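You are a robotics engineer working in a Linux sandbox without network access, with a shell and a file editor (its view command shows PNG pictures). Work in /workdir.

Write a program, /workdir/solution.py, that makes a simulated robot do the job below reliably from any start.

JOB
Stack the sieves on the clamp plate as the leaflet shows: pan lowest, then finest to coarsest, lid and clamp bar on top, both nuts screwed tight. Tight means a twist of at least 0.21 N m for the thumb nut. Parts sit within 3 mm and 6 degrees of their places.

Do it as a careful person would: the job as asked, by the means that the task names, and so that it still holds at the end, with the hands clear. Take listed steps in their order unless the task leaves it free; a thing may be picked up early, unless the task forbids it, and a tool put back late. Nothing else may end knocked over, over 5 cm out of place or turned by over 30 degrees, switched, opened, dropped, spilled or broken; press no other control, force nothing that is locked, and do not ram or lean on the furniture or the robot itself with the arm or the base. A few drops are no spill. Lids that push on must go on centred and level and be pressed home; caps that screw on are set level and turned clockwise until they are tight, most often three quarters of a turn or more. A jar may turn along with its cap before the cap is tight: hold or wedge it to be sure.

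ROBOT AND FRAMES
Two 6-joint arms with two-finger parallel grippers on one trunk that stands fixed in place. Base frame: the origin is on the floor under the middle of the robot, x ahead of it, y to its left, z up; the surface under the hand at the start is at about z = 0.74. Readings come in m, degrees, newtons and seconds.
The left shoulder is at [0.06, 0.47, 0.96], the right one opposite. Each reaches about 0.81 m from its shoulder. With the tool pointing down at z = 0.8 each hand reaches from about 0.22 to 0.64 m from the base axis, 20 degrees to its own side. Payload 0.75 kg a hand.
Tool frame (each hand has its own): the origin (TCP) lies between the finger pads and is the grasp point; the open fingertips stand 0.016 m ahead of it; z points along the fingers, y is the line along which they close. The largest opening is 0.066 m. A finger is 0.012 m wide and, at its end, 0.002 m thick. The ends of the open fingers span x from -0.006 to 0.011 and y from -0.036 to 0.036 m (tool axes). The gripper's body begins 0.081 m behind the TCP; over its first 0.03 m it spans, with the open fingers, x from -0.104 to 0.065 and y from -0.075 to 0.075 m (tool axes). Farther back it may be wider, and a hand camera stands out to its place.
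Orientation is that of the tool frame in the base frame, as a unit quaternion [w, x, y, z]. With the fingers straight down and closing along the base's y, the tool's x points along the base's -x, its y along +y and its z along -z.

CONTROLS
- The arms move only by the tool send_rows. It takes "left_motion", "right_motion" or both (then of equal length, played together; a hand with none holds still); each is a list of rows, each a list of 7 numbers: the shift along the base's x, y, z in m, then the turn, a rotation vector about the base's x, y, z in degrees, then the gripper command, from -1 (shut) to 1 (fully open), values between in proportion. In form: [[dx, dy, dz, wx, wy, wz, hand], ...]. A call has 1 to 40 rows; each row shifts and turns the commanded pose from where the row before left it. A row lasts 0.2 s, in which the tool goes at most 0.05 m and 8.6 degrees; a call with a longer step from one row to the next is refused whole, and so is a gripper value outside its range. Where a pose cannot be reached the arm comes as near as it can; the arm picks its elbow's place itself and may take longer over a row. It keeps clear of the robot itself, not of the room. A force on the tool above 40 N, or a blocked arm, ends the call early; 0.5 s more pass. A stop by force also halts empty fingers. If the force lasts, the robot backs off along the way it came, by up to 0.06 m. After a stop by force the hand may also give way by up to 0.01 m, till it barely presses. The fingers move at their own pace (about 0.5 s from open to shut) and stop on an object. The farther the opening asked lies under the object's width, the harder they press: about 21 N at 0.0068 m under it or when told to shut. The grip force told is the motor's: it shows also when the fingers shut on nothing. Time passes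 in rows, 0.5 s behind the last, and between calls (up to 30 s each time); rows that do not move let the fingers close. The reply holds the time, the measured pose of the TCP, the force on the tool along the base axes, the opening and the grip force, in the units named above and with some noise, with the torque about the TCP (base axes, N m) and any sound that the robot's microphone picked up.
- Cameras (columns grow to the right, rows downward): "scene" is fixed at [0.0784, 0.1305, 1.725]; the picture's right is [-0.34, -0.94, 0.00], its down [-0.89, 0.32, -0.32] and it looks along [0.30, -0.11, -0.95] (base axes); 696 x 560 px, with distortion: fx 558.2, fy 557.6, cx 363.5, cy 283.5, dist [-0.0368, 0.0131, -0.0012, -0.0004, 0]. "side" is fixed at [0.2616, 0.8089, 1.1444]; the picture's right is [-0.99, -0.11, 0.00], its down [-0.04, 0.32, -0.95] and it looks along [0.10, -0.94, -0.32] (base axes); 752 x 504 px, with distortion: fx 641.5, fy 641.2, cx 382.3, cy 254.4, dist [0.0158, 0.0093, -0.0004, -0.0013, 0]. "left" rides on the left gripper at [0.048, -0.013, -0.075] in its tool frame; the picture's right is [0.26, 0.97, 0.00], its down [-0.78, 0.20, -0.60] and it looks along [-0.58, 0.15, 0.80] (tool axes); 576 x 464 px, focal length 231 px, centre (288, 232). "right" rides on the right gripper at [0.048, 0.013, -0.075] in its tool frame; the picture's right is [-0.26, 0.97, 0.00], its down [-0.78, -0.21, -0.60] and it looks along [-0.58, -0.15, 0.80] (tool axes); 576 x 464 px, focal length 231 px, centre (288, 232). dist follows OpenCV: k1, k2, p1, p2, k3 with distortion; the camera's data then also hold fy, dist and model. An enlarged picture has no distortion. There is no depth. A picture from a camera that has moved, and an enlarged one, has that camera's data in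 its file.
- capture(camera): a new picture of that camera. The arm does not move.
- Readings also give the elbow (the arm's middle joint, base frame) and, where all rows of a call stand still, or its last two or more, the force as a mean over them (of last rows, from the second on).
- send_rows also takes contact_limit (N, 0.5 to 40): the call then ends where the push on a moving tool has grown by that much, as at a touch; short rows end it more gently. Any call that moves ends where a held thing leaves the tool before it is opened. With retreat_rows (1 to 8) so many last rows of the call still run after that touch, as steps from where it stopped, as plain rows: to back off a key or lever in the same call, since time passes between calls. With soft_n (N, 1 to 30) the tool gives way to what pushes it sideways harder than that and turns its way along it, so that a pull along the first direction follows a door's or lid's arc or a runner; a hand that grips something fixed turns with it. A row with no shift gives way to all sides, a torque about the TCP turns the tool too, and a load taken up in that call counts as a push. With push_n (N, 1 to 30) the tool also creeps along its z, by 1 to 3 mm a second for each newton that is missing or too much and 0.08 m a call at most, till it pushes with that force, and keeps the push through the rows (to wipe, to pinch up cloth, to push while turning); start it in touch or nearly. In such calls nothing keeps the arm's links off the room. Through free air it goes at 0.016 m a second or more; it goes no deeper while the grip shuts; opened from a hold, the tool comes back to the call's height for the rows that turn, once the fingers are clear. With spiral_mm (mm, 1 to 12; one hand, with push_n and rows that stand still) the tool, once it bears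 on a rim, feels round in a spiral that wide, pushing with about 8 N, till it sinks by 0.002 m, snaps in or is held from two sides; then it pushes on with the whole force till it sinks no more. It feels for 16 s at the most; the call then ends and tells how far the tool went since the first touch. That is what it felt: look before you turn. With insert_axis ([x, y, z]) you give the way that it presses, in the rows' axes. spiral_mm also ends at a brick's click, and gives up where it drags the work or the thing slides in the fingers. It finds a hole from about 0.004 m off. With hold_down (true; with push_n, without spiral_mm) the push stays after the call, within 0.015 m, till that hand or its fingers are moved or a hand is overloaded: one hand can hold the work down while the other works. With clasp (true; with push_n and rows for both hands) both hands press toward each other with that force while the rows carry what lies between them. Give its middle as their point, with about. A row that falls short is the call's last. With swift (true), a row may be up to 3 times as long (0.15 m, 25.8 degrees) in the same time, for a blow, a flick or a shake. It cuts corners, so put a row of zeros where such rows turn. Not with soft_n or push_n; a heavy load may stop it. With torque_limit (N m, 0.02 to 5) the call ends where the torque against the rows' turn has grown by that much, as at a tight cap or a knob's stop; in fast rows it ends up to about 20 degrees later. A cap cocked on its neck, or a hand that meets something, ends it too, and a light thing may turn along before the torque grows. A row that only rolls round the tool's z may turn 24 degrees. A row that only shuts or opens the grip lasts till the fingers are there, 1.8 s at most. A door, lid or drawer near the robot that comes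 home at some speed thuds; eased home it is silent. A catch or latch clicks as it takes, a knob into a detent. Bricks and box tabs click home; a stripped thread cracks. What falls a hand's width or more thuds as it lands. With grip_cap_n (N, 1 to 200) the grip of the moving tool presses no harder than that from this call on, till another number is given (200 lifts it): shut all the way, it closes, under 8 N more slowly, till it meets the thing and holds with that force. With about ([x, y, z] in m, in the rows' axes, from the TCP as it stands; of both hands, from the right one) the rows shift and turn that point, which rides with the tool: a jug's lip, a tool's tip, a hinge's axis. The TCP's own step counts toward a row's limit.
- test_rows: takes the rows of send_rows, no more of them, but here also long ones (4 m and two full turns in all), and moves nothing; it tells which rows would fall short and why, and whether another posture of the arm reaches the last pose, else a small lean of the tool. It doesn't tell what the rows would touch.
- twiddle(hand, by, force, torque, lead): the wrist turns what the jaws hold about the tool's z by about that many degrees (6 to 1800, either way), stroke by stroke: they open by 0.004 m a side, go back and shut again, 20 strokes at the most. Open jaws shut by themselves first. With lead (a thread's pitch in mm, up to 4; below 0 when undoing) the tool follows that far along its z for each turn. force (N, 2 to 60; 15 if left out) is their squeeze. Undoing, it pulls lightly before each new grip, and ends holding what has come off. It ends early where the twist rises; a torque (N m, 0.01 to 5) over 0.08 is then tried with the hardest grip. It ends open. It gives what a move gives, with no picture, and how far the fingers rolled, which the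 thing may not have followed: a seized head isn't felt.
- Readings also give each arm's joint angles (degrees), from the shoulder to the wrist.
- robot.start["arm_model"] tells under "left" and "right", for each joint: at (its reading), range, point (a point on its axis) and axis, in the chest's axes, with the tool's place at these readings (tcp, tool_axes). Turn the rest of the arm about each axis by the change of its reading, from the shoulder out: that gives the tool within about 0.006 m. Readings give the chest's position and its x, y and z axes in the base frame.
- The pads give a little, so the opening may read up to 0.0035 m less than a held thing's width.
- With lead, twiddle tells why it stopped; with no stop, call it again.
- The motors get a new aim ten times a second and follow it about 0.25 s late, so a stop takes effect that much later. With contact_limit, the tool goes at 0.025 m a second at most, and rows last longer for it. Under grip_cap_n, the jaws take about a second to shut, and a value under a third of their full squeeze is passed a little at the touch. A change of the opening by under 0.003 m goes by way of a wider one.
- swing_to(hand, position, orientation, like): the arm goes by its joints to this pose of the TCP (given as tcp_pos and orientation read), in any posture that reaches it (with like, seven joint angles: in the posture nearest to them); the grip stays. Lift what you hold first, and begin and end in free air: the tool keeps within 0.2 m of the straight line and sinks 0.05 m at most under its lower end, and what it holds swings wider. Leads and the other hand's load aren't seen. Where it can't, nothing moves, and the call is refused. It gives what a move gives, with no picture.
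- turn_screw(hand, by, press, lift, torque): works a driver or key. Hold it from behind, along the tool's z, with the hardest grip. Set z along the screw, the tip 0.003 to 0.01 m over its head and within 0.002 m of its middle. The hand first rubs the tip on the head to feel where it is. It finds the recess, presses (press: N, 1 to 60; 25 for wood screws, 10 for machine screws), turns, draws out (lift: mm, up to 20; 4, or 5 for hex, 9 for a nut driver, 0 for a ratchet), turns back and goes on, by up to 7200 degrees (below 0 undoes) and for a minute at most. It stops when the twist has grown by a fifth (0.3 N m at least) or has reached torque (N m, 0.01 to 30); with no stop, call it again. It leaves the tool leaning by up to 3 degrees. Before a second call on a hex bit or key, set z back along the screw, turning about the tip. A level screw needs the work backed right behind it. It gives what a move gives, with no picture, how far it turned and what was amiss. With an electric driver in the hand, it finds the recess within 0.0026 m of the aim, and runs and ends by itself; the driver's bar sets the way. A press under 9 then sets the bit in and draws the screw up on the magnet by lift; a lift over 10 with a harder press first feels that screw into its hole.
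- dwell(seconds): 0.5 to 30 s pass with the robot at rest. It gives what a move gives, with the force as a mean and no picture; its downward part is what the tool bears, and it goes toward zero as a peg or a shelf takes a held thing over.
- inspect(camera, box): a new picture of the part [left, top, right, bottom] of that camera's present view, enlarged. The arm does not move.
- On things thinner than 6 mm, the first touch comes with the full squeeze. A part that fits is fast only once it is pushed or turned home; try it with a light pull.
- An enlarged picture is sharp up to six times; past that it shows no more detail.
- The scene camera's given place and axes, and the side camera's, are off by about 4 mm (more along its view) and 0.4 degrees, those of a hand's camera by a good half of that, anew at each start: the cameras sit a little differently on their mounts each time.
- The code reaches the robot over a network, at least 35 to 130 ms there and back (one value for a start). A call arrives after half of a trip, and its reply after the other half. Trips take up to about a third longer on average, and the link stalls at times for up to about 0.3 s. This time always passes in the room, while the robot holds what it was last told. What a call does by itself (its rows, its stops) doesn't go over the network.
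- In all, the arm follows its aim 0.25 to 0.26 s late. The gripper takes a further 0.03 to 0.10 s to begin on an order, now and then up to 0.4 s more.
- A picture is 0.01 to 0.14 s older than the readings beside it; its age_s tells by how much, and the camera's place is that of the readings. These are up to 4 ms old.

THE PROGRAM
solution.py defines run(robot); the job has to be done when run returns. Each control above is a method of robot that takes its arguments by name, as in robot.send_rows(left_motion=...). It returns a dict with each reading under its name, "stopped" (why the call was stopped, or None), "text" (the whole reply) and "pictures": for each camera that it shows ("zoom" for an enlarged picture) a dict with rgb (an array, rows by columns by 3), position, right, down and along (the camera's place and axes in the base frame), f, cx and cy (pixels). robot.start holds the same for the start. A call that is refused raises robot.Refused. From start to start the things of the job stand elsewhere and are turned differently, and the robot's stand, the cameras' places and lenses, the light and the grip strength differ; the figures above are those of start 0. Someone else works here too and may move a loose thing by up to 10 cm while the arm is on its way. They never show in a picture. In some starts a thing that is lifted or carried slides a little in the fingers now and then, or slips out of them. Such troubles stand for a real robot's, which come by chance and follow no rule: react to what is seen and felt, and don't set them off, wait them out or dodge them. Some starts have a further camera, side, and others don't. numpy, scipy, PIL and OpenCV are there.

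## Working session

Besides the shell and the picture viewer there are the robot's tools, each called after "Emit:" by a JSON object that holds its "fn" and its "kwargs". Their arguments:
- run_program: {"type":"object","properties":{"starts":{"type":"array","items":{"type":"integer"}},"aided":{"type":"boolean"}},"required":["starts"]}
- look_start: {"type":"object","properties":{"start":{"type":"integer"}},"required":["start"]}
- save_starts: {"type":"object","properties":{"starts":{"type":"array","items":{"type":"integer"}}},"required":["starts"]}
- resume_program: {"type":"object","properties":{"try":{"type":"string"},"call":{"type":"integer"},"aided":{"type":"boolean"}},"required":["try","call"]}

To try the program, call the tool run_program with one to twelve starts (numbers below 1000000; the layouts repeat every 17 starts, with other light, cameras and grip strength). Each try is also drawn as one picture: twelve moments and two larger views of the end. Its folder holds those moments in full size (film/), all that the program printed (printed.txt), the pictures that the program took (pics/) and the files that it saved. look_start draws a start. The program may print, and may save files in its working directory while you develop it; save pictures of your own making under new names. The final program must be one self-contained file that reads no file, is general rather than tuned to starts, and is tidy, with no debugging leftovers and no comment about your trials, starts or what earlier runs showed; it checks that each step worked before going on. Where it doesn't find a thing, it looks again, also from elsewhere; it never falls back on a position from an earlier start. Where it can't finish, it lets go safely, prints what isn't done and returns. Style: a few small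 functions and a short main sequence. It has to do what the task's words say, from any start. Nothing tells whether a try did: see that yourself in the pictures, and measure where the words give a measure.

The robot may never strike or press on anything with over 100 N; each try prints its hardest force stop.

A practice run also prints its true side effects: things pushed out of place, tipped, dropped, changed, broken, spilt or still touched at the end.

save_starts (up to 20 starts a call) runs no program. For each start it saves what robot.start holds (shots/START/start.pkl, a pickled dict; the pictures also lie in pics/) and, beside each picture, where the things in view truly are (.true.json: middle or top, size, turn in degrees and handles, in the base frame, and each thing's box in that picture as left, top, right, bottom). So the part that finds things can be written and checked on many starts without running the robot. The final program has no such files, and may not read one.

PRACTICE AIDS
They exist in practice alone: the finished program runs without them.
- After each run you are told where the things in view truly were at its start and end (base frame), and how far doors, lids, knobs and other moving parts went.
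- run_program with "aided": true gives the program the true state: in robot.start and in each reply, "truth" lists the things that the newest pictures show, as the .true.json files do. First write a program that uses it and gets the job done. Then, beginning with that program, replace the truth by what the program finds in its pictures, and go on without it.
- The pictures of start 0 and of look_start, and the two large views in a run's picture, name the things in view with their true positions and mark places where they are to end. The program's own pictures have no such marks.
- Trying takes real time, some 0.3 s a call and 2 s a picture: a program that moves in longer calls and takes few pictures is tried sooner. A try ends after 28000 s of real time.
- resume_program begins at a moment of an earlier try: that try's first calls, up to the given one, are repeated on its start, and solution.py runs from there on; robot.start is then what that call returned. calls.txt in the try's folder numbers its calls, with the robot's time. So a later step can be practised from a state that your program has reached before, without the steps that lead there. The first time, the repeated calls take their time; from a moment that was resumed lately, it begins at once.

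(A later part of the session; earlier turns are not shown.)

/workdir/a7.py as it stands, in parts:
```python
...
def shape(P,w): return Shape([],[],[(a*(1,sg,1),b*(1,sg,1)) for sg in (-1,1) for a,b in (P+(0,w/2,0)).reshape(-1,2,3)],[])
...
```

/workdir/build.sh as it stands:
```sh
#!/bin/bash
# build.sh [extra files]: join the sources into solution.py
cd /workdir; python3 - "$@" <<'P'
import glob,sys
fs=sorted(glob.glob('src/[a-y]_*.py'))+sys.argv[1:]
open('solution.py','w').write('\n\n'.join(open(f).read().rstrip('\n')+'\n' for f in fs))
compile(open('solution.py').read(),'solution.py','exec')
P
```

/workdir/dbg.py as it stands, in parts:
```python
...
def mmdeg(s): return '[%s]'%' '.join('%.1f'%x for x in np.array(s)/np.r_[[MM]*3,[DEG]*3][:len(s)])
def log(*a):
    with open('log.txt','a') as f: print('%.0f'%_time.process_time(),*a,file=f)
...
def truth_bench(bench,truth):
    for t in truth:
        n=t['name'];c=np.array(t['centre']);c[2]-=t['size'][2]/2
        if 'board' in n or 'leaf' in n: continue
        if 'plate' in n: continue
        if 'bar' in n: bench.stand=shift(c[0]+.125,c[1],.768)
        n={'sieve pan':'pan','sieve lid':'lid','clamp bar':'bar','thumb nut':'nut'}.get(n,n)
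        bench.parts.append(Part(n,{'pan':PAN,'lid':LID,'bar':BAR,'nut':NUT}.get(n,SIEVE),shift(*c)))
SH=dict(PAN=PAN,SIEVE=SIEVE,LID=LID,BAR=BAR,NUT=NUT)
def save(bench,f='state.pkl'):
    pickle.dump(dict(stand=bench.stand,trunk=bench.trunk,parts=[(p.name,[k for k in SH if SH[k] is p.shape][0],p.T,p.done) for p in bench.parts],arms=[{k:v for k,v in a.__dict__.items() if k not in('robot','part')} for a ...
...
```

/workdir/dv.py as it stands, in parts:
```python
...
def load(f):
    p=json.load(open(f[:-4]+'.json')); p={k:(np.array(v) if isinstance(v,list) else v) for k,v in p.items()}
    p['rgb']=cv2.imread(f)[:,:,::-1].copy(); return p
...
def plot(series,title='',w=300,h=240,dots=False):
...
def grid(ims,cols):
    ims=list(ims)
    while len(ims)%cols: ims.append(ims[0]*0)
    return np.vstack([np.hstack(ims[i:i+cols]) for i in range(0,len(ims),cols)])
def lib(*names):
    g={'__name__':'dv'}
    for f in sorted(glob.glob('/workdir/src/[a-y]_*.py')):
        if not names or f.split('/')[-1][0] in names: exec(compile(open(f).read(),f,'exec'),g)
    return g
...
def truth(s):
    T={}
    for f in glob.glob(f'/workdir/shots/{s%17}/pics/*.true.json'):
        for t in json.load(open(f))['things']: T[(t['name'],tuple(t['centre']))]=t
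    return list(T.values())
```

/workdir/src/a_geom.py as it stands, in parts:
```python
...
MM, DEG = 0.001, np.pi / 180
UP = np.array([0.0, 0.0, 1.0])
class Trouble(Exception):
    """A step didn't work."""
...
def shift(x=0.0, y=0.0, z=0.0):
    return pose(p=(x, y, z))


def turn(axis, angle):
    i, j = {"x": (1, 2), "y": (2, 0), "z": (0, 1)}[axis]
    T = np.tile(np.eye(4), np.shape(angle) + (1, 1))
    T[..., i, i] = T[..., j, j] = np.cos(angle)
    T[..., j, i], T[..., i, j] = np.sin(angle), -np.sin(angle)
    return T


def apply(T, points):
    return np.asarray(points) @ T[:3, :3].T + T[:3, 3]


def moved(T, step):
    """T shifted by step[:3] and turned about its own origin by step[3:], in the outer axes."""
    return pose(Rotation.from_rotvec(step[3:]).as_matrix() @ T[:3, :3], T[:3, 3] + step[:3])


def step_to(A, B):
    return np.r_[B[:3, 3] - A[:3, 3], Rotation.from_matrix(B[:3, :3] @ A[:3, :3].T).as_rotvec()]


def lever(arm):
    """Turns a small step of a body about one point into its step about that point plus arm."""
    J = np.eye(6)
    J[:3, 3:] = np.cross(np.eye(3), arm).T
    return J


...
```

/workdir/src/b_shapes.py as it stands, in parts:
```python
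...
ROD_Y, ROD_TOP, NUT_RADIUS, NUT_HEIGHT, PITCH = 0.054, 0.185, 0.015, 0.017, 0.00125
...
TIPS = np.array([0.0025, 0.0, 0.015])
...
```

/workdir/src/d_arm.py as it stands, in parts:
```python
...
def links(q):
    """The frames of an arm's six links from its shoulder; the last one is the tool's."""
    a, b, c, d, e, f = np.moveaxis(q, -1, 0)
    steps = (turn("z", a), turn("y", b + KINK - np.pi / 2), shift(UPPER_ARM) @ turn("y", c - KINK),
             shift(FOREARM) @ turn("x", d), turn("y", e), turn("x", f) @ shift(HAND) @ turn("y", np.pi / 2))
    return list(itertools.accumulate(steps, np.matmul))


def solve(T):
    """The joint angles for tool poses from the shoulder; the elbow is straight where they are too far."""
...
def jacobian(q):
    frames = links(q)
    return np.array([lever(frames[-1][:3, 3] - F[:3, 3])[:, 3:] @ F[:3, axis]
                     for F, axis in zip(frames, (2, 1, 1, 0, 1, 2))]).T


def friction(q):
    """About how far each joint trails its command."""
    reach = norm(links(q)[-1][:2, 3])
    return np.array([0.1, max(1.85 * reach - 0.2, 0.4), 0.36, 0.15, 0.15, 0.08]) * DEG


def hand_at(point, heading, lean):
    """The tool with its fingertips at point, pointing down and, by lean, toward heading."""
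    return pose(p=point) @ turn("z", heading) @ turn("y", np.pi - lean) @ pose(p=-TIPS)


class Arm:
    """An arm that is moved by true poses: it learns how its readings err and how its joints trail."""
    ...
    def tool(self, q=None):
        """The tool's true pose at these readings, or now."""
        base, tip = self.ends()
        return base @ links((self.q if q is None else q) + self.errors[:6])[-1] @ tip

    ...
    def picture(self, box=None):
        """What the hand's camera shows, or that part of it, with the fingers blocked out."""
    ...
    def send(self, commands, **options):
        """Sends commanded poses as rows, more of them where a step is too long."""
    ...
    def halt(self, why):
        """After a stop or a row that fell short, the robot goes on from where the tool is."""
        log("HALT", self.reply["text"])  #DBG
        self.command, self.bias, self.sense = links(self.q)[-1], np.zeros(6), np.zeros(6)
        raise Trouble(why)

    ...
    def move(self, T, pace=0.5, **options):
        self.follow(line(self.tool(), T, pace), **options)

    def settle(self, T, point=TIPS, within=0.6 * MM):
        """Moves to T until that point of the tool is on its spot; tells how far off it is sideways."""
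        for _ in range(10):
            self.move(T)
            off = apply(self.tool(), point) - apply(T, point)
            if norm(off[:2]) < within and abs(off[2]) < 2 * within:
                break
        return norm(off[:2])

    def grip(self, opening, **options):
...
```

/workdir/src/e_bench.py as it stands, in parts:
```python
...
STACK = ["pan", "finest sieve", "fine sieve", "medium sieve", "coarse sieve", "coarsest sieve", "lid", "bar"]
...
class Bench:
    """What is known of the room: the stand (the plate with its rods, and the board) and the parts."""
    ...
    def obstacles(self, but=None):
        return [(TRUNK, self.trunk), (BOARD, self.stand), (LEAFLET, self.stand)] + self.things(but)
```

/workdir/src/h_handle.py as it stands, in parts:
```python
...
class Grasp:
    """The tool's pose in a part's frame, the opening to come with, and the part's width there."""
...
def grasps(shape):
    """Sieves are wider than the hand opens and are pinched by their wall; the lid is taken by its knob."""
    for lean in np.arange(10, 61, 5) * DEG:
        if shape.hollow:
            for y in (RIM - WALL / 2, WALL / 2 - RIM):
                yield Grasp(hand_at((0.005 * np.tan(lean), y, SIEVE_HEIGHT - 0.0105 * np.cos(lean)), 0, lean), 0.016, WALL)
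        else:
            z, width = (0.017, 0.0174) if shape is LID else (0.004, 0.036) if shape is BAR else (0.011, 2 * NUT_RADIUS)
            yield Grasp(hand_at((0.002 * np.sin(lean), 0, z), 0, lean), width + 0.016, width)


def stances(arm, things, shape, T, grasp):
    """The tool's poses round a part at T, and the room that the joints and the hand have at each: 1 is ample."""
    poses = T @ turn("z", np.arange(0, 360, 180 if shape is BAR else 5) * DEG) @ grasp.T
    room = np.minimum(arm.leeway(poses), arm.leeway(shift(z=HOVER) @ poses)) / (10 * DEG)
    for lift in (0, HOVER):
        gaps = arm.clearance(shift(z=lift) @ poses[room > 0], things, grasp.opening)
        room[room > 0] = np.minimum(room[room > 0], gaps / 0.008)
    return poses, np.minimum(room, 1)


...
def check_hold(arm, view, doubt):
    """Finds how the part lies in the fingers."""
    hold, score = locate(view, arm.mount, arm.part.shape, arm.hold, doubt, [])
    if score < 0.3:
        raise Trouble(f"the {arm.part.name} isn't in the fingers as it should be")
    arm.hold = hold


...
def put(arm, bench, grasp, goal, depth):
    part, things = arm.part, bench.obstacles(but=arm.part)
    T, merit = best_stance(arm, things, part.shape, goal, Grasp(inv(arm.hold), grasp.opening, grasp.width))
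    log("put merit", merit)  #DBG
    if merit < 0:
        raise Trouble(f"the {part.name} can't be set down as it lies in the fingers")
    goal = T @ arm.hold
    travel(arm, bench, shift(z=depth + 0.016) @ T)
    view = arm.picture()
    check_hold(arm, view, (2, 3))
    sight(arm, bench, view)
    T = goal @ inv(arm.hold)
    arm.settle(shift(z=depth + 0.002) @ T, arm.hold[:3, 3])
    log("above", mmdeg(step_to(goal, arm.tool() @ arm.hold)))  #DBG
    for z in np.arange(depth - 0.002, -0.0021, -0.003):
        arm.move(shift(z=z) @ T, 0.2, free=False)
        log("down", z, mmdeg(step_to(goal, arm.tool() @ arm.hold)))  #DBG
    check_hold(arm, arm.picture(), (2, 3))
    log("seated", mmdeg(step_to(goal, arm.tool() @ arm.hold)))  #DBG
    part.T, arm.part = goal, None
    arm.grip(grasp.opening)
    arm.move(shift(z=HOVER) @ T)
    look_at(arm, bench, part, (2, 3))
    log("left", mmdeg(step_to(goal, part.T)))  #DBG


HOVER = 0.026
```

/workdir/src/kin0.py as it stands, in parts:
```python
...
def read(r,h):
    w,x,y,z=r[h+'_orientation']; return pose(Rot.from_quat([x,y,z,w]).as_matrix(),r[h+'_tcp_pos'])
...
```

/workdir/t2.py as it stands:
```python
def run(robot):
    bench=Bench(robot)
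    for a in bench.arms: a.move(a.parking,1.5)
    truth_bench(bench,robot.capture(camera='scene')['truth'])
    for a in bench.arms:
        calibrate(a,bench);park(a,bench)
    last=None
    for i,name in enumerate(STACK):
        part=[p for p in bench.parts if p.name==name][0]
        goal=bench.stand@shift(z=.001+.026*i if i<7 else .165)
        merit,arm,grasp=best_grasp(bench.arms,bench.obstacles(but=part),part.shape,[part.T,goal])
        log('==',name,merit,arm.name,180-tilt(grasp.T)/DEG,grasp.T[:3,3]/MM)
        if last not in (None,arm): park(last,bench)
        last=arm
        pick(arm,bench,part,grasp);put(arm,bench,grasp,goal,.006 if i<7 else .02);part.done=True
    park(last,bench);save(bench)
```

View /workdir/v/m.png

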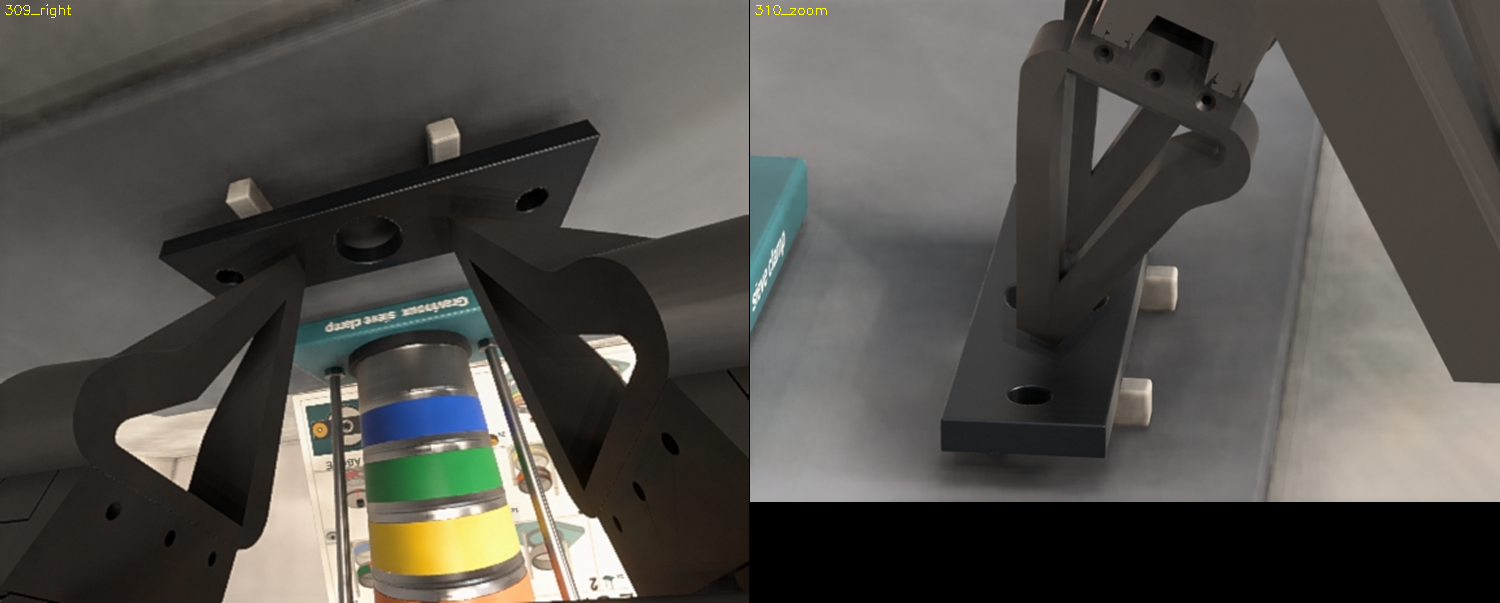

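```bash
cd /workdir && python3 - <<'E'
s=open('src/h_handle.py').read()
s=s.replace("yield Grasp(hand_at((0.002 * np.sin(lean), 0, z), 0, lean), width + 0.016, width)","across = turn(\"z\", np.pi / 2)\n            yield Grasp(across @ hand_at((0.002 * np.sin(lean), 0, z), 0, lean), width + 0.016, width)")
s=s.replace("(0.004, 0.036) if","(0.003, 0.036) if")
open('src/h_handle.py','w').write(s)
s=open('src/d_arm.py').read()
s=s.replace('''        for _ in range(10):
            self.move(T)
''','''        for attempt in range(10):
            self.move(T)
''').replace('''                break
        return norm(off[:2])''','''                break
            if attempt == 0:
                bias = self.bias
            elif norm((self.bias - bias)[:3]) > 5 * MM:
                raise Trouble(f"something is in the {self.name} hand's way")
        return norm(off[:2])''')
open('src/d_arm.py','w').write(s)
E
./build.sh dbg.py t2.py
```

```text
(no output)
```

Emit:
{"fn": "run_program", "kwargs": {"starts": [0], "aided": true}}

```text
start 0: the program crashed; ended at 405 s after 244 calls; force stops 0; side effects: sieve bar is still touched; picture: runs/017_start0/film.png
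truly, at the start (base frame, m): sieve pan middle [0.299, 0.137, 0.764], turned 143.0 degrees; finest sieve middle [0.464, -0.305, 0.766], turned 178.0 degrees; fine sieve middle [0.372, -0.185, 0.766], turned -90.0 degrees; medium sieve middle [0.389, 0.273, 0.765], turned -144.0 degrees; coarse sieve middle [0.558, -0.238, 0.766], turned -85.0 degrees; coarsest sieve middle [0.489, 0.137, 0.766], turned -165.0 degrees; sieve lid middle [0.525, 0.257, 0.764], turned -17.0 degrees; clamp bar middle [0.362, -0.045, 0.763], turned -90.0 degrees; thumb nut middle [0.28, -0.287, 0.748], turned -66.0 degrees; thumb nut middle [0.269, -0.231, 0.748], turned 54.0 degrees; sieve clamp plate middle [0.487, -0.045, 0.851], turned -90.0 degrees; sieve kit board middle [0.457, -0.045, 0.749], turned -90.0 degrees
truly, at the end (base frame, m): sieve pan middle [0.486, -0.045, 0.785], turned 53.0 degrees; finest sieve middle [0.486, -0.045, 0.811], turned 19.0 degrees; fine sieve middle [0.486, -0.045, 0.837], turned 104.0 degrees; medium sieve middle [0.486, -0.045, 0.863], turned 94.0 degrees; coarse sieve middle [0.485, -0.045, 0.889], turned -67.0 degrees; coarsest sieve middle [0.485, -0.045, 0.915], turned 155.0 degrees; sieve lid middle [0.485, -0.044, 0.939], turned -77.0 degrees; clamp bar middle [0.362, -0.045, 0.787], turned -90.0 degrees; thumb nut middle [0.28, -0.287, 0.748], turned -66.0 degrees; thumb nut middle [0.269, -0.231, 0.748], turned 54.0 degrees; sieve kit board middle [0.457, -0.045, 0.749], turned -90.0 degrees; sieve clamp plate middle [0.487, -0.045, 0.851], turned -90.0 degrees; sieve leaflet middle [0.735, 0.001, 0.873], turned -95.0 degrees
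Traceback (most recent call last):
  File "solution.py", line 860, in run
    pick(arm,bench,part,grasp);put(arm,bench,grasp,goal,.006 if i<7 else .02);part.done=True
                               ~~~^^^^^^^^^^^^^^^^^^^^^^^^^^^^^^^^^^^^^^^^^^^
  File "solution.py", line 788, in put
    raise Trouble(f"the {part.name} can't be set down as it lies in the fingers")
<run_path>.Trouble: the bar can't be set down as it lies in the fingers
```

```bash
cd /workdir && sed -n '/== bar/,$p' runs/017_start0/log.txt | grep -v "^left_"; tail -2 runs/017_start0/calls.txt | cut -c1-300
```

```text
35 == bar 1.2892830283731982 right 25.0 [-0.   -3.23 17.65]
36 d057 locate 0.79 [-0.6 1.0 -1.0 -0.1 0.1 -0.3]
36 at grasp [0.1 -0.4 -0.7 0.1 -0.1 0.2]
36 shut [0.4 -0.6 -0.9 -0.0 -0.2 0.3] 0.0352 20.7
36 lifted 0.0352
36 d058 locate 0.78 [-0.9 -0.4 -0.5 0.2 -0.2 -0.1]
36 put merit -1.0
243 405.1 s send_rows
244 405.2 s capture
```

```bash
cd /workdir && cat > off.py <<'E'
from dv import *
import sys,time
g=lib();exec(open('dbg.py').read(),g);globals().update(g)
g['log']=print
class Fake:
    def __init__(s,n): s.start=pickle.load(open(f'shots/{n}/start.pkl','rb'))
def fake_bench(n):
    b=Bench(Fake(n));truth_bench(b,truth(n));return b
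E
cat > a12.py <<'E'
exec(open('off.py').read())
for n in (0,2,3,6,13,12):
    b=fake_bench(n);print('==',n,b.stand[:2,3])
    P={p.name:p for p in b.parts}
    for i,name in enumerate(STACK+['nut','nut']):
        part=P[name];goal=b.stand@(shift(z=.001+.026*i if i<7 else .17) if i<8 else shift(y=ROD_Y*(1 if i==8 else -1),z=.175))
        th=b.obstacles(but=part);o=[]
        for arm in b.arms:
            R=[stances(arm,th,part.shape,goal,G)[1] for G in grasps(part.shape)]
            if part.shape.hollow: R=np.reshape(R,(-1,144))
            o.append(' '.join('%3d'%(max(r.max(),0)*10 if i<8 else 5*(r>.3).sum()) for r in R))
        if i in (0,1,3,5,6,7,8,9): print('%-9s'%name[:9],' | '.join(o))
        part.T=goal@shift(z=-.005*(i==7))
E
python3 a12.py
```

```text
== 0 [ 0.49 -0.04]
pan         0   0   0   0   0   0   5  10  10  10  10 |   1   0   0   0   0   0   5  10  10  10   9
finest si   0   0   0   0   0   0   9  10  10  10  10 |   2   0   0   0   0   0   9  10  10  10   9
medium si   0   0   0   0   4   9  10  10  10  10  10 |  10  10  10  10  10  10  10  10  10  10  10
coarsest    0   0   0   0   9  10  10  10  10  10  10 |   9  10  10  10  10  10  10  10  10  10  10
lid         0   0   0   0   0   9   9   8   8   8   7 |   0   6  10  10   9   9   9   8   8   8   7
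bar         0   0   0   0   0   0   0   4   4   4   3 |   0   0   4   6   5   5   5   4   4   4   3
nut         0   0   0  60  90 100 110 120 130 110 110 |   0   0   0  10  70  90 100 110 115  95  80
nut         0   0   0   0   0   0   0  30  55  70  65 | 115 140 150 155 160 165 165 165 155 145 145
== 2 [0.49 0.01]
pan         1   0   0   0   0   0   5  10  10  10  10 |   1   0   0   0   0   0   5  10  10  10  10
finest si   2   0   0   0   0   0   9  10  10  10  10 |   1   0   0   0   0   0   9  10  10  10  10
medium si   0   5   8  10  10  10  10  10  10  10  10 |   0   3   4  10  10  10  10  10  10  10  10
coarsest    0   0  10  10  10  10  10  10  10  10  10 |   0   0   6  10  10  10  10  10  10  10  10
lid         0   0   0  10   9   9   9   8   8   8   7 |   0   0   0   9   9   9   9   8   8   8   7
bar         0   0   0   0   5   5   5   4   4   4   3 |   0   0   0   0   0   5   5   4   4   4   3
nut         0  65 105 120 130 140 145 145 150 130 130 |   0   0   0   0   0  15  55  75  85  90  65
nut         0   0   0   0   0  40  65  85  95  90  70 |   0  35  85 110 125 135 135 145 145 120 125
== 3 [0.54 0.01]
pan         0   0   0   0   0   0   5  10  10  10   9 |   0   0   0   0   0   0   5  10  10  10   9
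finest si   0   0   0   0   0   0   9  10  10  10   9 |   0   0   0   0   0   0   9  10  10  10   9
medium si   0   0   0   2   7  10  10  10  10  10   9 |   0   0   0   0   4  10  10  10  10  10   9
coarsest    0   0   0   0  10  10  10  10  10  10  10 |   0   0   0   0   6  10  10  10  10  10  10
lid         0   0   0   0   3   9   9   8   8   8   7 |   0   0   0   0   0   9   9   8   8   8   7
bar         0   0   0   0   0   0   0   3   4   4   3 |   0   0   0   0   0   0   0   0   4   4   3
nut         0   0   0  55  85 100 115 120 125 115 110 |   0   0   0   0   0   0   0  30  50  70  70
nut         0   0   0   0   0   0   0  40  60  70  70 |   0   0   0  40  75  95 105 115 120 110 105
== 6 [ 0.54 -0.04]
pan         0   0   0   0   0   0   4   7   6   5   9 |   1   0   0   0   0   0   5  10   8   9  10
finest si   0   0   0   0   0   0   5   9   9   8   9 |   1   0   0   0   0   0   9  10   9   9  10
medium si   0   0   0   0   0   0   8  10  10  10  10 |   0   3   5  10  10  10  10  10  10  10  10
coarsest    0   0   0   0   0   0  10  10  10  10  10 |   0   0   5  10  10  10  10  10  10  10  10
lid         0   0   0   0   0   0   4   8   8   8   7 |   0   0   0   9   9   9   9   8   8   8   7
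bar         0   0   0   0   0   0   0   0   0   0   3 |   0   0   0   0   0   2   5   4   4   4   3
nut         0   0   0   0   0  55  80  90 100 100  90 |   0   0   0   0   0  35  65  75  85  95  70
nut         0   0   0   0   0   0   0   0   0  25  45 |   0   0  80 100 120 130 130 140 140 125 125
== 13 [ 0.54 -0.1 ]
pan         0   0   0   0   0   0   0   0   1   2   2 |   1   0   0   0   0   0   5  10  10  10   9
finest si   0   0   0   0   0   0   0   0   3   5   5 |   2   0   0   0   0   0   9  10  10  10  10
medium si   0   0   0   0   0   0   0   0   7   8   9 |  10  10  10  10  10  10  10  10  10  10  10
coarsest    0   0   0   0   0   0   0   0   4  10  10 |   6  10  10  10  10  10  10  10  10  10  10
lid         0   0   0   0   0   0   0   0   0   5   7 |   0   3  10  10   9   9   9   8   8   8   7
bar         0   0   0   0   0   0   0   0   0   0   0 |   0   0   0   5   5   5   5   4   4   4   3
nut         0   0   0   0   0   0  10  50  70  80  75 |   0   0   0  10  70  90 100 110 120  95  90
nut         0   0   0   0   0   0   0   0   0   0   0 |  75 115 135 145 150 155 160 160 155 140 140
== 12 [ 0.54 -0.14]
pan         0   0   0   0   0   0   0   0   0   0   0 |   1   0   0   0   0   0   5  10  10  10  10
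finest si   0   0   0   0   0   0   0   0   0   0   0 |   2   0   0   0   0   0   9  10  10  10  10
medium si   0   0   0   0   0   0   0   0   0   0   0 |  10  10  10  10  10  10  10  10  10  10  10
coarsest    0   0   0   0   0   0   0   0   0   0   0 |  10  10  10  10  10  10  10  10  10  10  10
lid         0   0   0   0   0   0   0   0   0   0   0 |  10  10  10  10   9   9   9   8   8   8   7
bar         0   0   0   0   0   0   0   0   0   0   0 |   0   7   6   6   5   5   5   4   4   4   3
nut         0   0   0   0   0   0   0   0   0  40  55 |   0   0  65  95 110 120 130 135 140 110 100
nut         0   0   0   0   0   0   0   0   0   0   0 | 175 175 175 175 175 180 180 180 170 160 160
```

```bash
cd /workdir && python3 - <<'E'
s=open('src/h_handle.py').read()
s=s.replace("for lift in (0, HOVER):","for lift in (0.004, HOVER):")
s=s.replace('''    check_hold(arm, arm.picture(), (2, 3))
    log("seated", mmdeg(step_to(goal, arm.tool() @ arm.hold)))  #DBG
''','')
open('src/h_handle.py','w').write(s)
s=open('t2.py').read()
s=s.replace("bench=Bench(robot)","robot=Spy(robot);bench=Bench(robot)").replace("part.done=True","part.done=True;save(bench)")
open('t2.py','w').write(s)
s=open('dbg.py').read()
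s=s.replace("def save(bench,f='state.pkl'):","def save(bench):\n    f='state%d.pkl'%bench.robot.n;log(f)")
s+='''class Spy:
    def __init__(s,r): s.r=r;s.n=0;s.start=r.start;s.Refused=r.Refused
    def __getattr__(s,k):
        def call(**kw):
            s.n+=1;o=getattr(s.r,k)(**kw);s.last=o
            x=[l for l in o['text'].split('\\n') if not l.startswith(('left_','right_','time_s','chest','left joints allow','right joints allow'))]
            if x and k not in('capture','inspect'): log('TEXT',s.n,x)
            return o
        return call
'''
open('dbg.py','w').write(s)
s=open('src/d_arm.py').read()
s=s.replace('log("HALT", self.reply["text"])','log("HALT", why, self.reply[self.name + "_joint angles"], self.reply[self.name + "_contact_force"])')
open('src/d_arm.py','w').write(s)
E
./build.sh dbg.py t2.py
```

```text
(no output)
```

Emit:
{"fn": "run_program", "kwargs": {"starts": [0], "aided": true}}

```text
start 0: the program crashed; ended at 263 s after 144 calls; force stops 0; side effects: sieve medium is still touched; picture: runs/018_start0/film.png
truly, at the start (base frame, m): sieve pan middle [0.299, 0.137, 0.764], turned 143.0 degrees; finest sieve middle [0.464, -0.305, 0.766], turned 178.0 degrees; fine sieve middle [0.372, -0.185, 0.766], turned -90.0 degrees; medium sieve middle [0.389, 0.273, 0.765], turned -144.0 degrees; coarse sieve middle [0.558, -0.238, 0.766], turned -85.0 degrees; coarsest sieve middle [0.489, 0.137, 0.766], turned -165.0 degrees; sieve lid middle [0.525, 0.257, 0.764], turned -17.0 degrees; clamp bar middle [0.362, -0.045, 0.763], turned -90.0 degrees; thumb nut middle [0.28, -0.287, 0.748], turned -66.0 degrees; thumb nut middle [0.269, -0.231, 0.748], turned 54.0 degrees; sieve clamp plate middle [0.487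, -0.045, 0.851], turned -90.0 degrees; sieve kit board middle [0.457, -0.045, 0.749], turned -90.0 degrees
truly, at the end (base frame, m): sieve pan middle [0.487, -0.044, 0.785], turned 48.0 degrees; finest sieve middle [0.487, -0.044, 0.811], turned 14.0 degrees; fine sieve middle [0.487, -0.044, 0.837], turned 139.0 degrees; medium sieve middle [0.485, -0.045, 0.869], turned 94.0 degrees; coarse sieve middle [0.558, -0.238, 0.766], turned -85.0 degrees; coarsest sieve middle [0.489, 0.137, 0.766], turned -165.0 degrees; sieve lid middle [0.525, 0.257, 0.764], turned -17.0 degrees; clamp bar middle [0.362, -0.045, 0.763], turned -90.0 degrees; thumb nut middle [0.28, -0.287, 0.748], turned -66.0 degrees; thumb nut middle [0.269, -0.231, 0.748], turned 54.0 degrees; sieve clamp plate middle [0.487, -0.045, 0.851], turned -90.0 degrees; sieve kit board middle [0.457, -0.045, 0.749], turned -90.0 degrees; sieve leaflet middle [0.735, 0.001, 0.873], turned -95.0 degrees
Traceback (most recent call last):
  File "solution.py", line 868, in run
    pick(arm,bench,part,grasp);put(arm,bench,grasp,goal,.006 if i<7 else .02);part.done=True;save(bench)
                               ~~~^^^^^^^^^^^^^^^^^^^^^^^^^^^^^^^^^^^^^^^^^^^
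  File "solution.py", line 795, in put
    arm.settle(shift(z=depth + 0.002) @ T, arm.hold[:3, 3])
    ~~~~~~~~~~^^^^^^^^^^^^^^^^^^^^^^^^^^^^^^^^^^^^^^^^^^^^^
  File "solution.py", line 555, in settle
    raise Trouble(f"something is in the {self.name} hand's way")
<run_path>.Trouble: something is in the left hand's way
```

```bash
cd /workdir && sed -n '/== bar/,$p' runs/018_start0/log.txt ; grep TEXT runs/018_start0/log.txt; tail -2 runs/018_start0/calls.txt | cut -c1-300
```

```text
143 262.3 s send_rows
144 263.3 s send_rows
```

```bash
cd /workdir && sed -n '/== medium/,$p' runs/018_start0/log.txt ; grep -E "above|down" runs/017_start0/log.txt | cut -d' ' -f2-6 | tr '\n' ';'; tail -12 runs/018_start0/calls.txt | tr '\n' ';'
```

```text
24 == medium sieve 2.0229734843158154 left 30.0 [ -2.45 -36.75  37.15]
25 d030 locate 0.78 [-0.9 -2.7 1.7 -15.5 0.5 0.0]
25 at grasp [0.1 -0.6 0.5 0.2 0.1 -0.2]
25 shut [0.3 -0.2 0.5 0.2 0.1 -0.2] 0.0022 21.1
25 lifted 0.0022
25 d031 locate 0.79 [-2.1 0.2 0.4 -1.1 -1.2 0.6]
25 put merit 1.8776180489093808
26 d032 locate 0.75 [0.3 0.2 0.2 -0.2 0.7 0.1]
26 d033 sight 0.85 [-0.2 0.2 -0.6 -0.1 0.0 0.0] sag [0.2 -0.1 0.2 0.1 -0.0 0.0]
above [-0.3 0.1 8.4 0.0;down 0.004 [-0.0 0.0 5.5;down 0.001 [0.9 0.3 4.1;down -0.002 [1.2 0.5 3.5;above [-0.2 0.5 7.5 -0.1;down 0.004 [0.9 0.7 5.3;down 0.001 [1.1 -0.4 2.0;down -0.002 [1.1 0.2 1.7;above [-0.2 -0.4 7.5 -0.1;down 0.004 [-1.2 -1.1 2.7;down 0.001 [-0.7 -0.5 1.9;down -0.002 [-0.0 0.4 0.9;above [-0.2 -0.4 9.9 -0.1;down 0.004 [0.6 -1.1 6.4;down 0.001 [0.5 0.0 0.9;down -0.002 [0.7 0.0 0.2;above [-0.0 -0.1 8.4 -0.1;down 0.004 [-1.2 0.3 4.6;down 0.001 [-0.8 0.7 0.3;down -0.002 [-0.8 0.6 0.3;above [-0.4 -0.1 8.8 0.2;down 0.004 [-0.3 -1.3 -0.2;down 0.001 [0.9 -1.6 1.7;down -0.002 [0.4 -0.8 -0.0;above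 [-0.4 -0.0 7.6 -0.2;down 0.004 [-0.3 -0.0 4.5;down 0.001 [-0.1 -0.5 -0.8;down -0.002 [-0.1 -0.5 -0.7;133 247.3 s send_rows;134 247.4 s capture;135 253.9 s send_rows;136 255.7 s send_rows;137 255.7 s capture;138 257.5 s send_rows;139 258.4 s send_rows;140 259.4 s send_rows;141 260.3 s send_rows;142 261.4 s send_rows;143 262.3 s send_rows;144 263.3 s send_rows;
```

```bash
cd /workdir && cat > t3.py <<'E'
def run(robot):
    L,R=Arm(robot,'left'),Arm(robot,'right')
    L.move(L.parking,1.5)
    T0=hand_at((.56,-.15,1.0),35*DEG,35*DEG);R.move(T0,1);R.move(shift(z=-.1)@T0,1)
    out={};C=R.command
    def go(k,T,n=1):
        R.send([T]*n);out.setdefault(k,[]).append((T,R.q,R.reply['right_joint angles']))
    for i in range(40): go('z',shift(z=-.0003*i)@C)
    q=solve(R.command)
    for j in (0,1,2,4):
        for i in range(25): q[j]+=(.04 if j in(0,4) else .08)*DEG*(-1 if j==4 else 1);go('j%d'%j,links(q)[-1])
    C=R.command
    for i in range(8): go('rep',shift(.01,.01,.03)@C,2);go('rep',C,2)
    for i in range(4): go('still',C,1+5*i)
    pickle.dump(out,open('out.pkl','wb'))
E
./build.sh dbg.py t3.py
cat > a13.py <<'E'
from dv import *
g=lib();globals().update(g)
O=pickle.load(open('runs/019_start0/out.pkl','rb'));ims=[]
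for k,L in O.items():
    C=np.array([solve(l[0]) for l in L])/DEG;Q=np.array([l[1] for l in L])/DEG;n=np.arange(len(L))
    E=np.array([step_to(l[0],links(l[1])[-1])[:3]/MM for l in L])
    ims.append(plot([(n,(Q-Q[0])[:,j]) for j in range(3)],k+' q012',w=380,h=170))
    ims.append(plot([(n,(Q-Q[0])[:,j]) for j in range(3,6)],k+' q345',w=380,h=170))
    ims.append(plot([(n,(C-Q)[:,j]) for j in (0,1,2,4)],k+' c-q 0124',w=380,h=170))
    ims.append(plot([(n,(E-E[-1])[:,j]) for j in range(3)],k+' xyz err',w=380,h=170))
cv2.imwrite('v/servo.png',grid(ims,4))
E
```

```text
(no output)
```

Emit:
{"fn": "run_program", "kwargs": {"starts": [0], "aided": true}}

```text
start 0: the program ran to its end; ended at 139 s after 163 calls; force stops 0; side effects: none; picture: runs/019_start0/film.png
truly, at the start (base frame, m): sieve pan middle [0.299, 0.137, 0.764], turned 143.0 degrees; finest sieve middle [0.464, -0.305, 0.766], turned 178.0 degrees; fine sieve middle [0.372, -0.185, 0.766], turned -90.0 degrees; medium sieve middle [0.389, 0.273, 0.765], turned -144.0 degrees; coarse sieve middle [0.558, -0.238, 0.766], turned -85.0 degrees; coarsest sieve middle [0.489, 0.137, 0.766], turned -165.0 degrees; sieve lid middle [0.525, 0.257, 0.764], turned -17.0 degrees; clamp bar middle [0.362, -0.045, 0.763], turned -90.0 degrees; thumb nut middle [0.28, -0.287, 0.748], turned -66.0 degrees; thumb nut middle [0.269, -0.231, 0.748], turned 54.0 degrees; sieve clamp plate middle [0.487, -0.045, 0.851], turned -90.0 degrees; sieve kit board middle [0.457, -0.045, 0.749], turned -90.0 degrees
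truly, at the end (base frame, m): sieve pan middle [0.299, 0.137, 0.764], turned 143.0 degrees; finest sieve middle [0.464, -0.305, 0.766], turned 178.0 degrees; fine sieve middle [0.372, -0.185, 0.766], turned -90.0 degrees; medium sieve middle [0.389, 0.273, 0.765], turned -144.0 degrees; coarse sieve middle [0.558, -0.238, 0.766], turned -85.0 degrees; coarsest sieve middle [0.489, 0.137, 0.766], turned -165.0 degrees; sieve lid middle [0.525, 0.257, 0.764], turned -17.0 degrees; clamp bar middle [0.362, -0.045, 0.763], turned -90.0 degrees; thumb nut middle [0.28, -0.287, 0.748], turned -66.0 degrees; thumb nut middle [0.269, -0.231, 0.748], turned 54.0 degrees; sieve clamp plate middle [0.487, -0.045, 0.851], turned -90.0 degrees; sieve kit board middle [0.457, -0.045, 0.749], turned -90.0 degrees; sieve leaflet middle [0.735, 0.001, 0.873], turned -95.0 degrees
```

```bash
cd /workdir && python3 a13.py
```

```text
(no output)
```

View /workdir/v/servo.png

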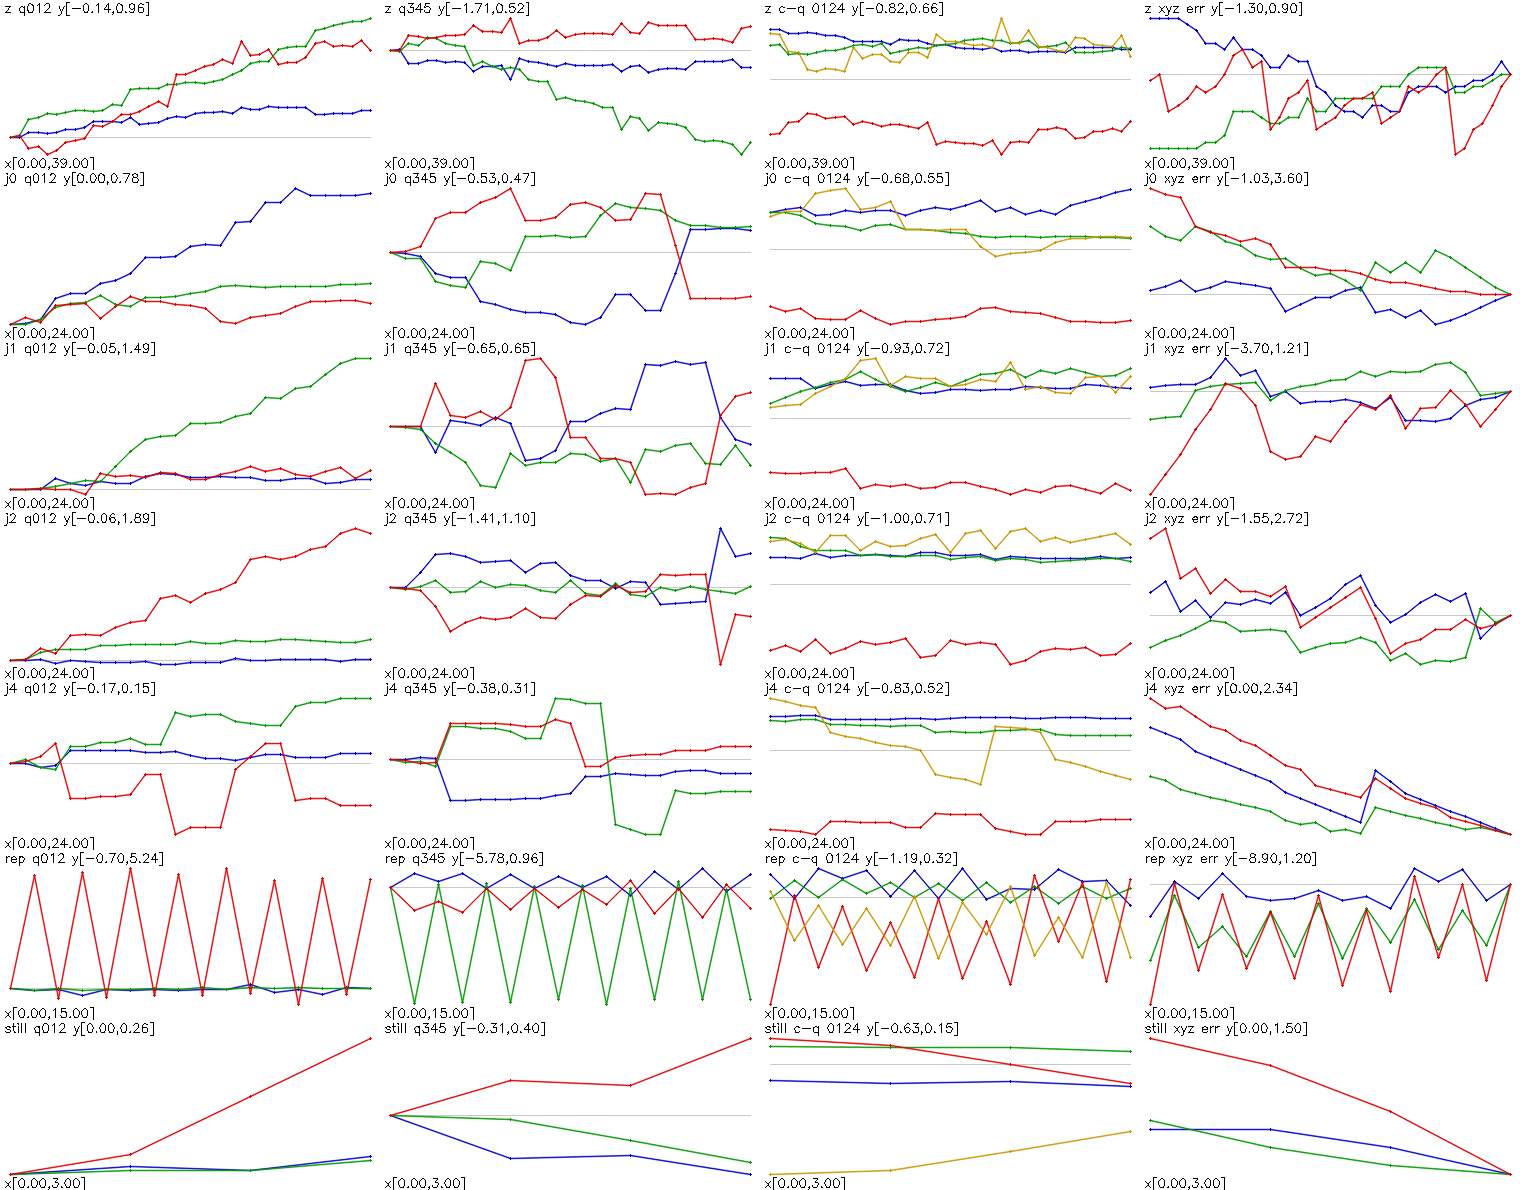

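```bash
cd /workdir && cat > t3.py <<'E'
def nudge(self,by,point,k,rows,gain):
    T=self.tool();J=(lever(T[:3,:3]@point)@jacobian(self.q))[:3,:3]
    dq=np.r_[np.linalg.solve(J,by),0,0,0];dq[:3]*=np.abs(dq[:3])*norm(J,axis=0)>.3*MM
    q=self.q+dq
    lead=moved(links(q+np.sign(dq)*friction(q)*k)[-1],self.bias)
    self.send([lead]*rows+[moved(links(q)[-1],self.bias)])
    miss=step_to(links(self.q)[-1],links(q)[-1]);self.bias=self.bias+gain*miss;self.sense=np.zeros(6)
    return dq[:3]*norm(J,axis=0),np.linalg.solve(J,apply(self.tool(),point)-apply(T,point))*norm(J,axis=0)
def run(robot):
    L,R=Arm(robot,'left'),Arm(robot,'right')
    L.move(L.parking,1.5)
    T0=hand_at((.56,-.15,1.0),35*DEG,35*DEG);R.move(T0,1);T0=shift(z=-.1)@T0;R.move(T0,1)
    rng=np.random.default_rng(0);out={}
    for k,rows,gain in ((1,1,.2),(1,2,.2),(1,3,.2)):
      for i in range(8):
        T=moved(T0,rng.normal(size=6)*np.r_[[10*MM]*3,[DEG]*3]);R.move(shift(z=.02)@T);R.move(T)
        for z in (0,0,0,0,3,6):
            p=apply(T,TIPS)-z*MM*UP
            a,b=nudge(R,p-apply(R.tool(),TIPS),TIPS,k,rows,gain);out.setdefault((k,rows,gain),[]).append((a,b,apply(R.tool(),TIPS)-p))
    pickle.dump(out,open('out.pkl','wb'))
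E
./build.sh dbg.py t3.py
cat > a13.py <<'E'
from dv import *
import sys
O=pickle.load(open(sys.argv[1]+'/out.pkl','rb'));ims=[]
for k,L in O.items():
    A=np.array(L)*1e3
    for j in range(3): ims.append(plot([(A[:,0,j],A[:,1,j]-A[:,0,j])],f'{k} j{j}',w=400,h=220,dots=True))
    E=A[:,2].reshape(-1,6,3);print(k,'xy',np.sqrt((E[...,:2]**2).sum(2).mean(0)).round(2),'z',np.sqrt((E[...,2]**2).mean(0)).round(2))
cv2.imwrite('v/servo.png',grid(ims,3))
E
```

```text
(no output)
```

Emit:
{"fn": "run_program", "kwargs": {"starts": [0], "aided": true}}

```text
start 0: the program ran to its end; ended at 244 s after 195 calls; force stops 0; side effects: none; picture: runs/020_start0/film.png
truly, at the start (base frame, m): sieve pan middle [0.299, 0.137, 0.764], turned 143.0 degrees; finest sieve middle [0.464, -0.305, 0.766], turned 178.0 degrees; fine sieve middle [0.372, -0.185, 0.766], turned -90.0 degrees; medium sieve middle [0.389, 0.273, 0.765], turned -144.0 degrees; coarse sieve middle [0.558, -0.238, 0.766], turned -85.0 degrees; coarsest sieve middle [0.489, 0.137, 0.766], turned -165.0 degrees; sieve lid middle [0.525, 0.257, 0.764], turned -17.0 degrees; clamp bar middle [0.362, -0.045, 0.763], turned -90.0 degrees; thumb nut middle [0.28, -0.287, 0.748], turned -66.0 degrees; thumb nut middle [0.269, -0.231, 0.748], turned 54.0 degrees; sieve clamp plate middle [0.487, -0.045, 0.851], turned -90.0 degrees; sieve kit board middle [0.457, -0.045, 0.749], turned -90.0 degrees
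truly, at the end (base frame, m): sieve pan middle [0.299, 0.137, 0.764], turned 143.0 degrees; finest sieve middle [0.464, -0.305, 0.766], turned 178.0 degrees; fine sieve middle [0.372, -0.185, 0.766], turned -90.0 degrees; medium sieve middle [0.389, 0.273, 0.765], turned -144.0 degrees; coarse sieve middle [0.558, -0.238, 0.766], turned -85.0 degrees; coarsest sieve middle [0.489, 0.137, 0.766], turned -165.0 degrees; sieve lid middle [0.525, 0.257, 0.764], turned -17.0 degrees; clamp bar middle [0.362, -0.045, 0.763], turned -90.0 degrees; thumb nut middle [0.28, -0.287, 0.748], turned -66.0 degrees; thumb nut middle [0.269, -0.231, 0.748], turned 54.0 degrees; sieve clamp plate middle [0.487, -0.045, 0.851], turned -90.0 degrees; sieve kit board middle [0.457, -0.045, 0.749], turned -90.0 degrees; sieve leaflet middle [0.735, 0.001, 0.873], turned -95.0 degrees
```

```bash
cd /workdir && python3 a13.py runs/020_start0
```

```text
(1, 1, 0.2) xy [1.24 0.7  0.96 1.01 0.96 1.1 ] z [1.06 0.72 0.85 0.83 2.71 3.35]
(1, 2, 0.2) xy [0.97 0.93 0.72 0.7  0.72 1.09] z [0.56 0.49 0.49 0.45 0.78 1.15]
(1, 3, 0.2) xy [1.02 1.07 1.09 0.67 0.85 0.99] z [1.66 1.14 0.51 0.6  1.15 0.9 ]
```

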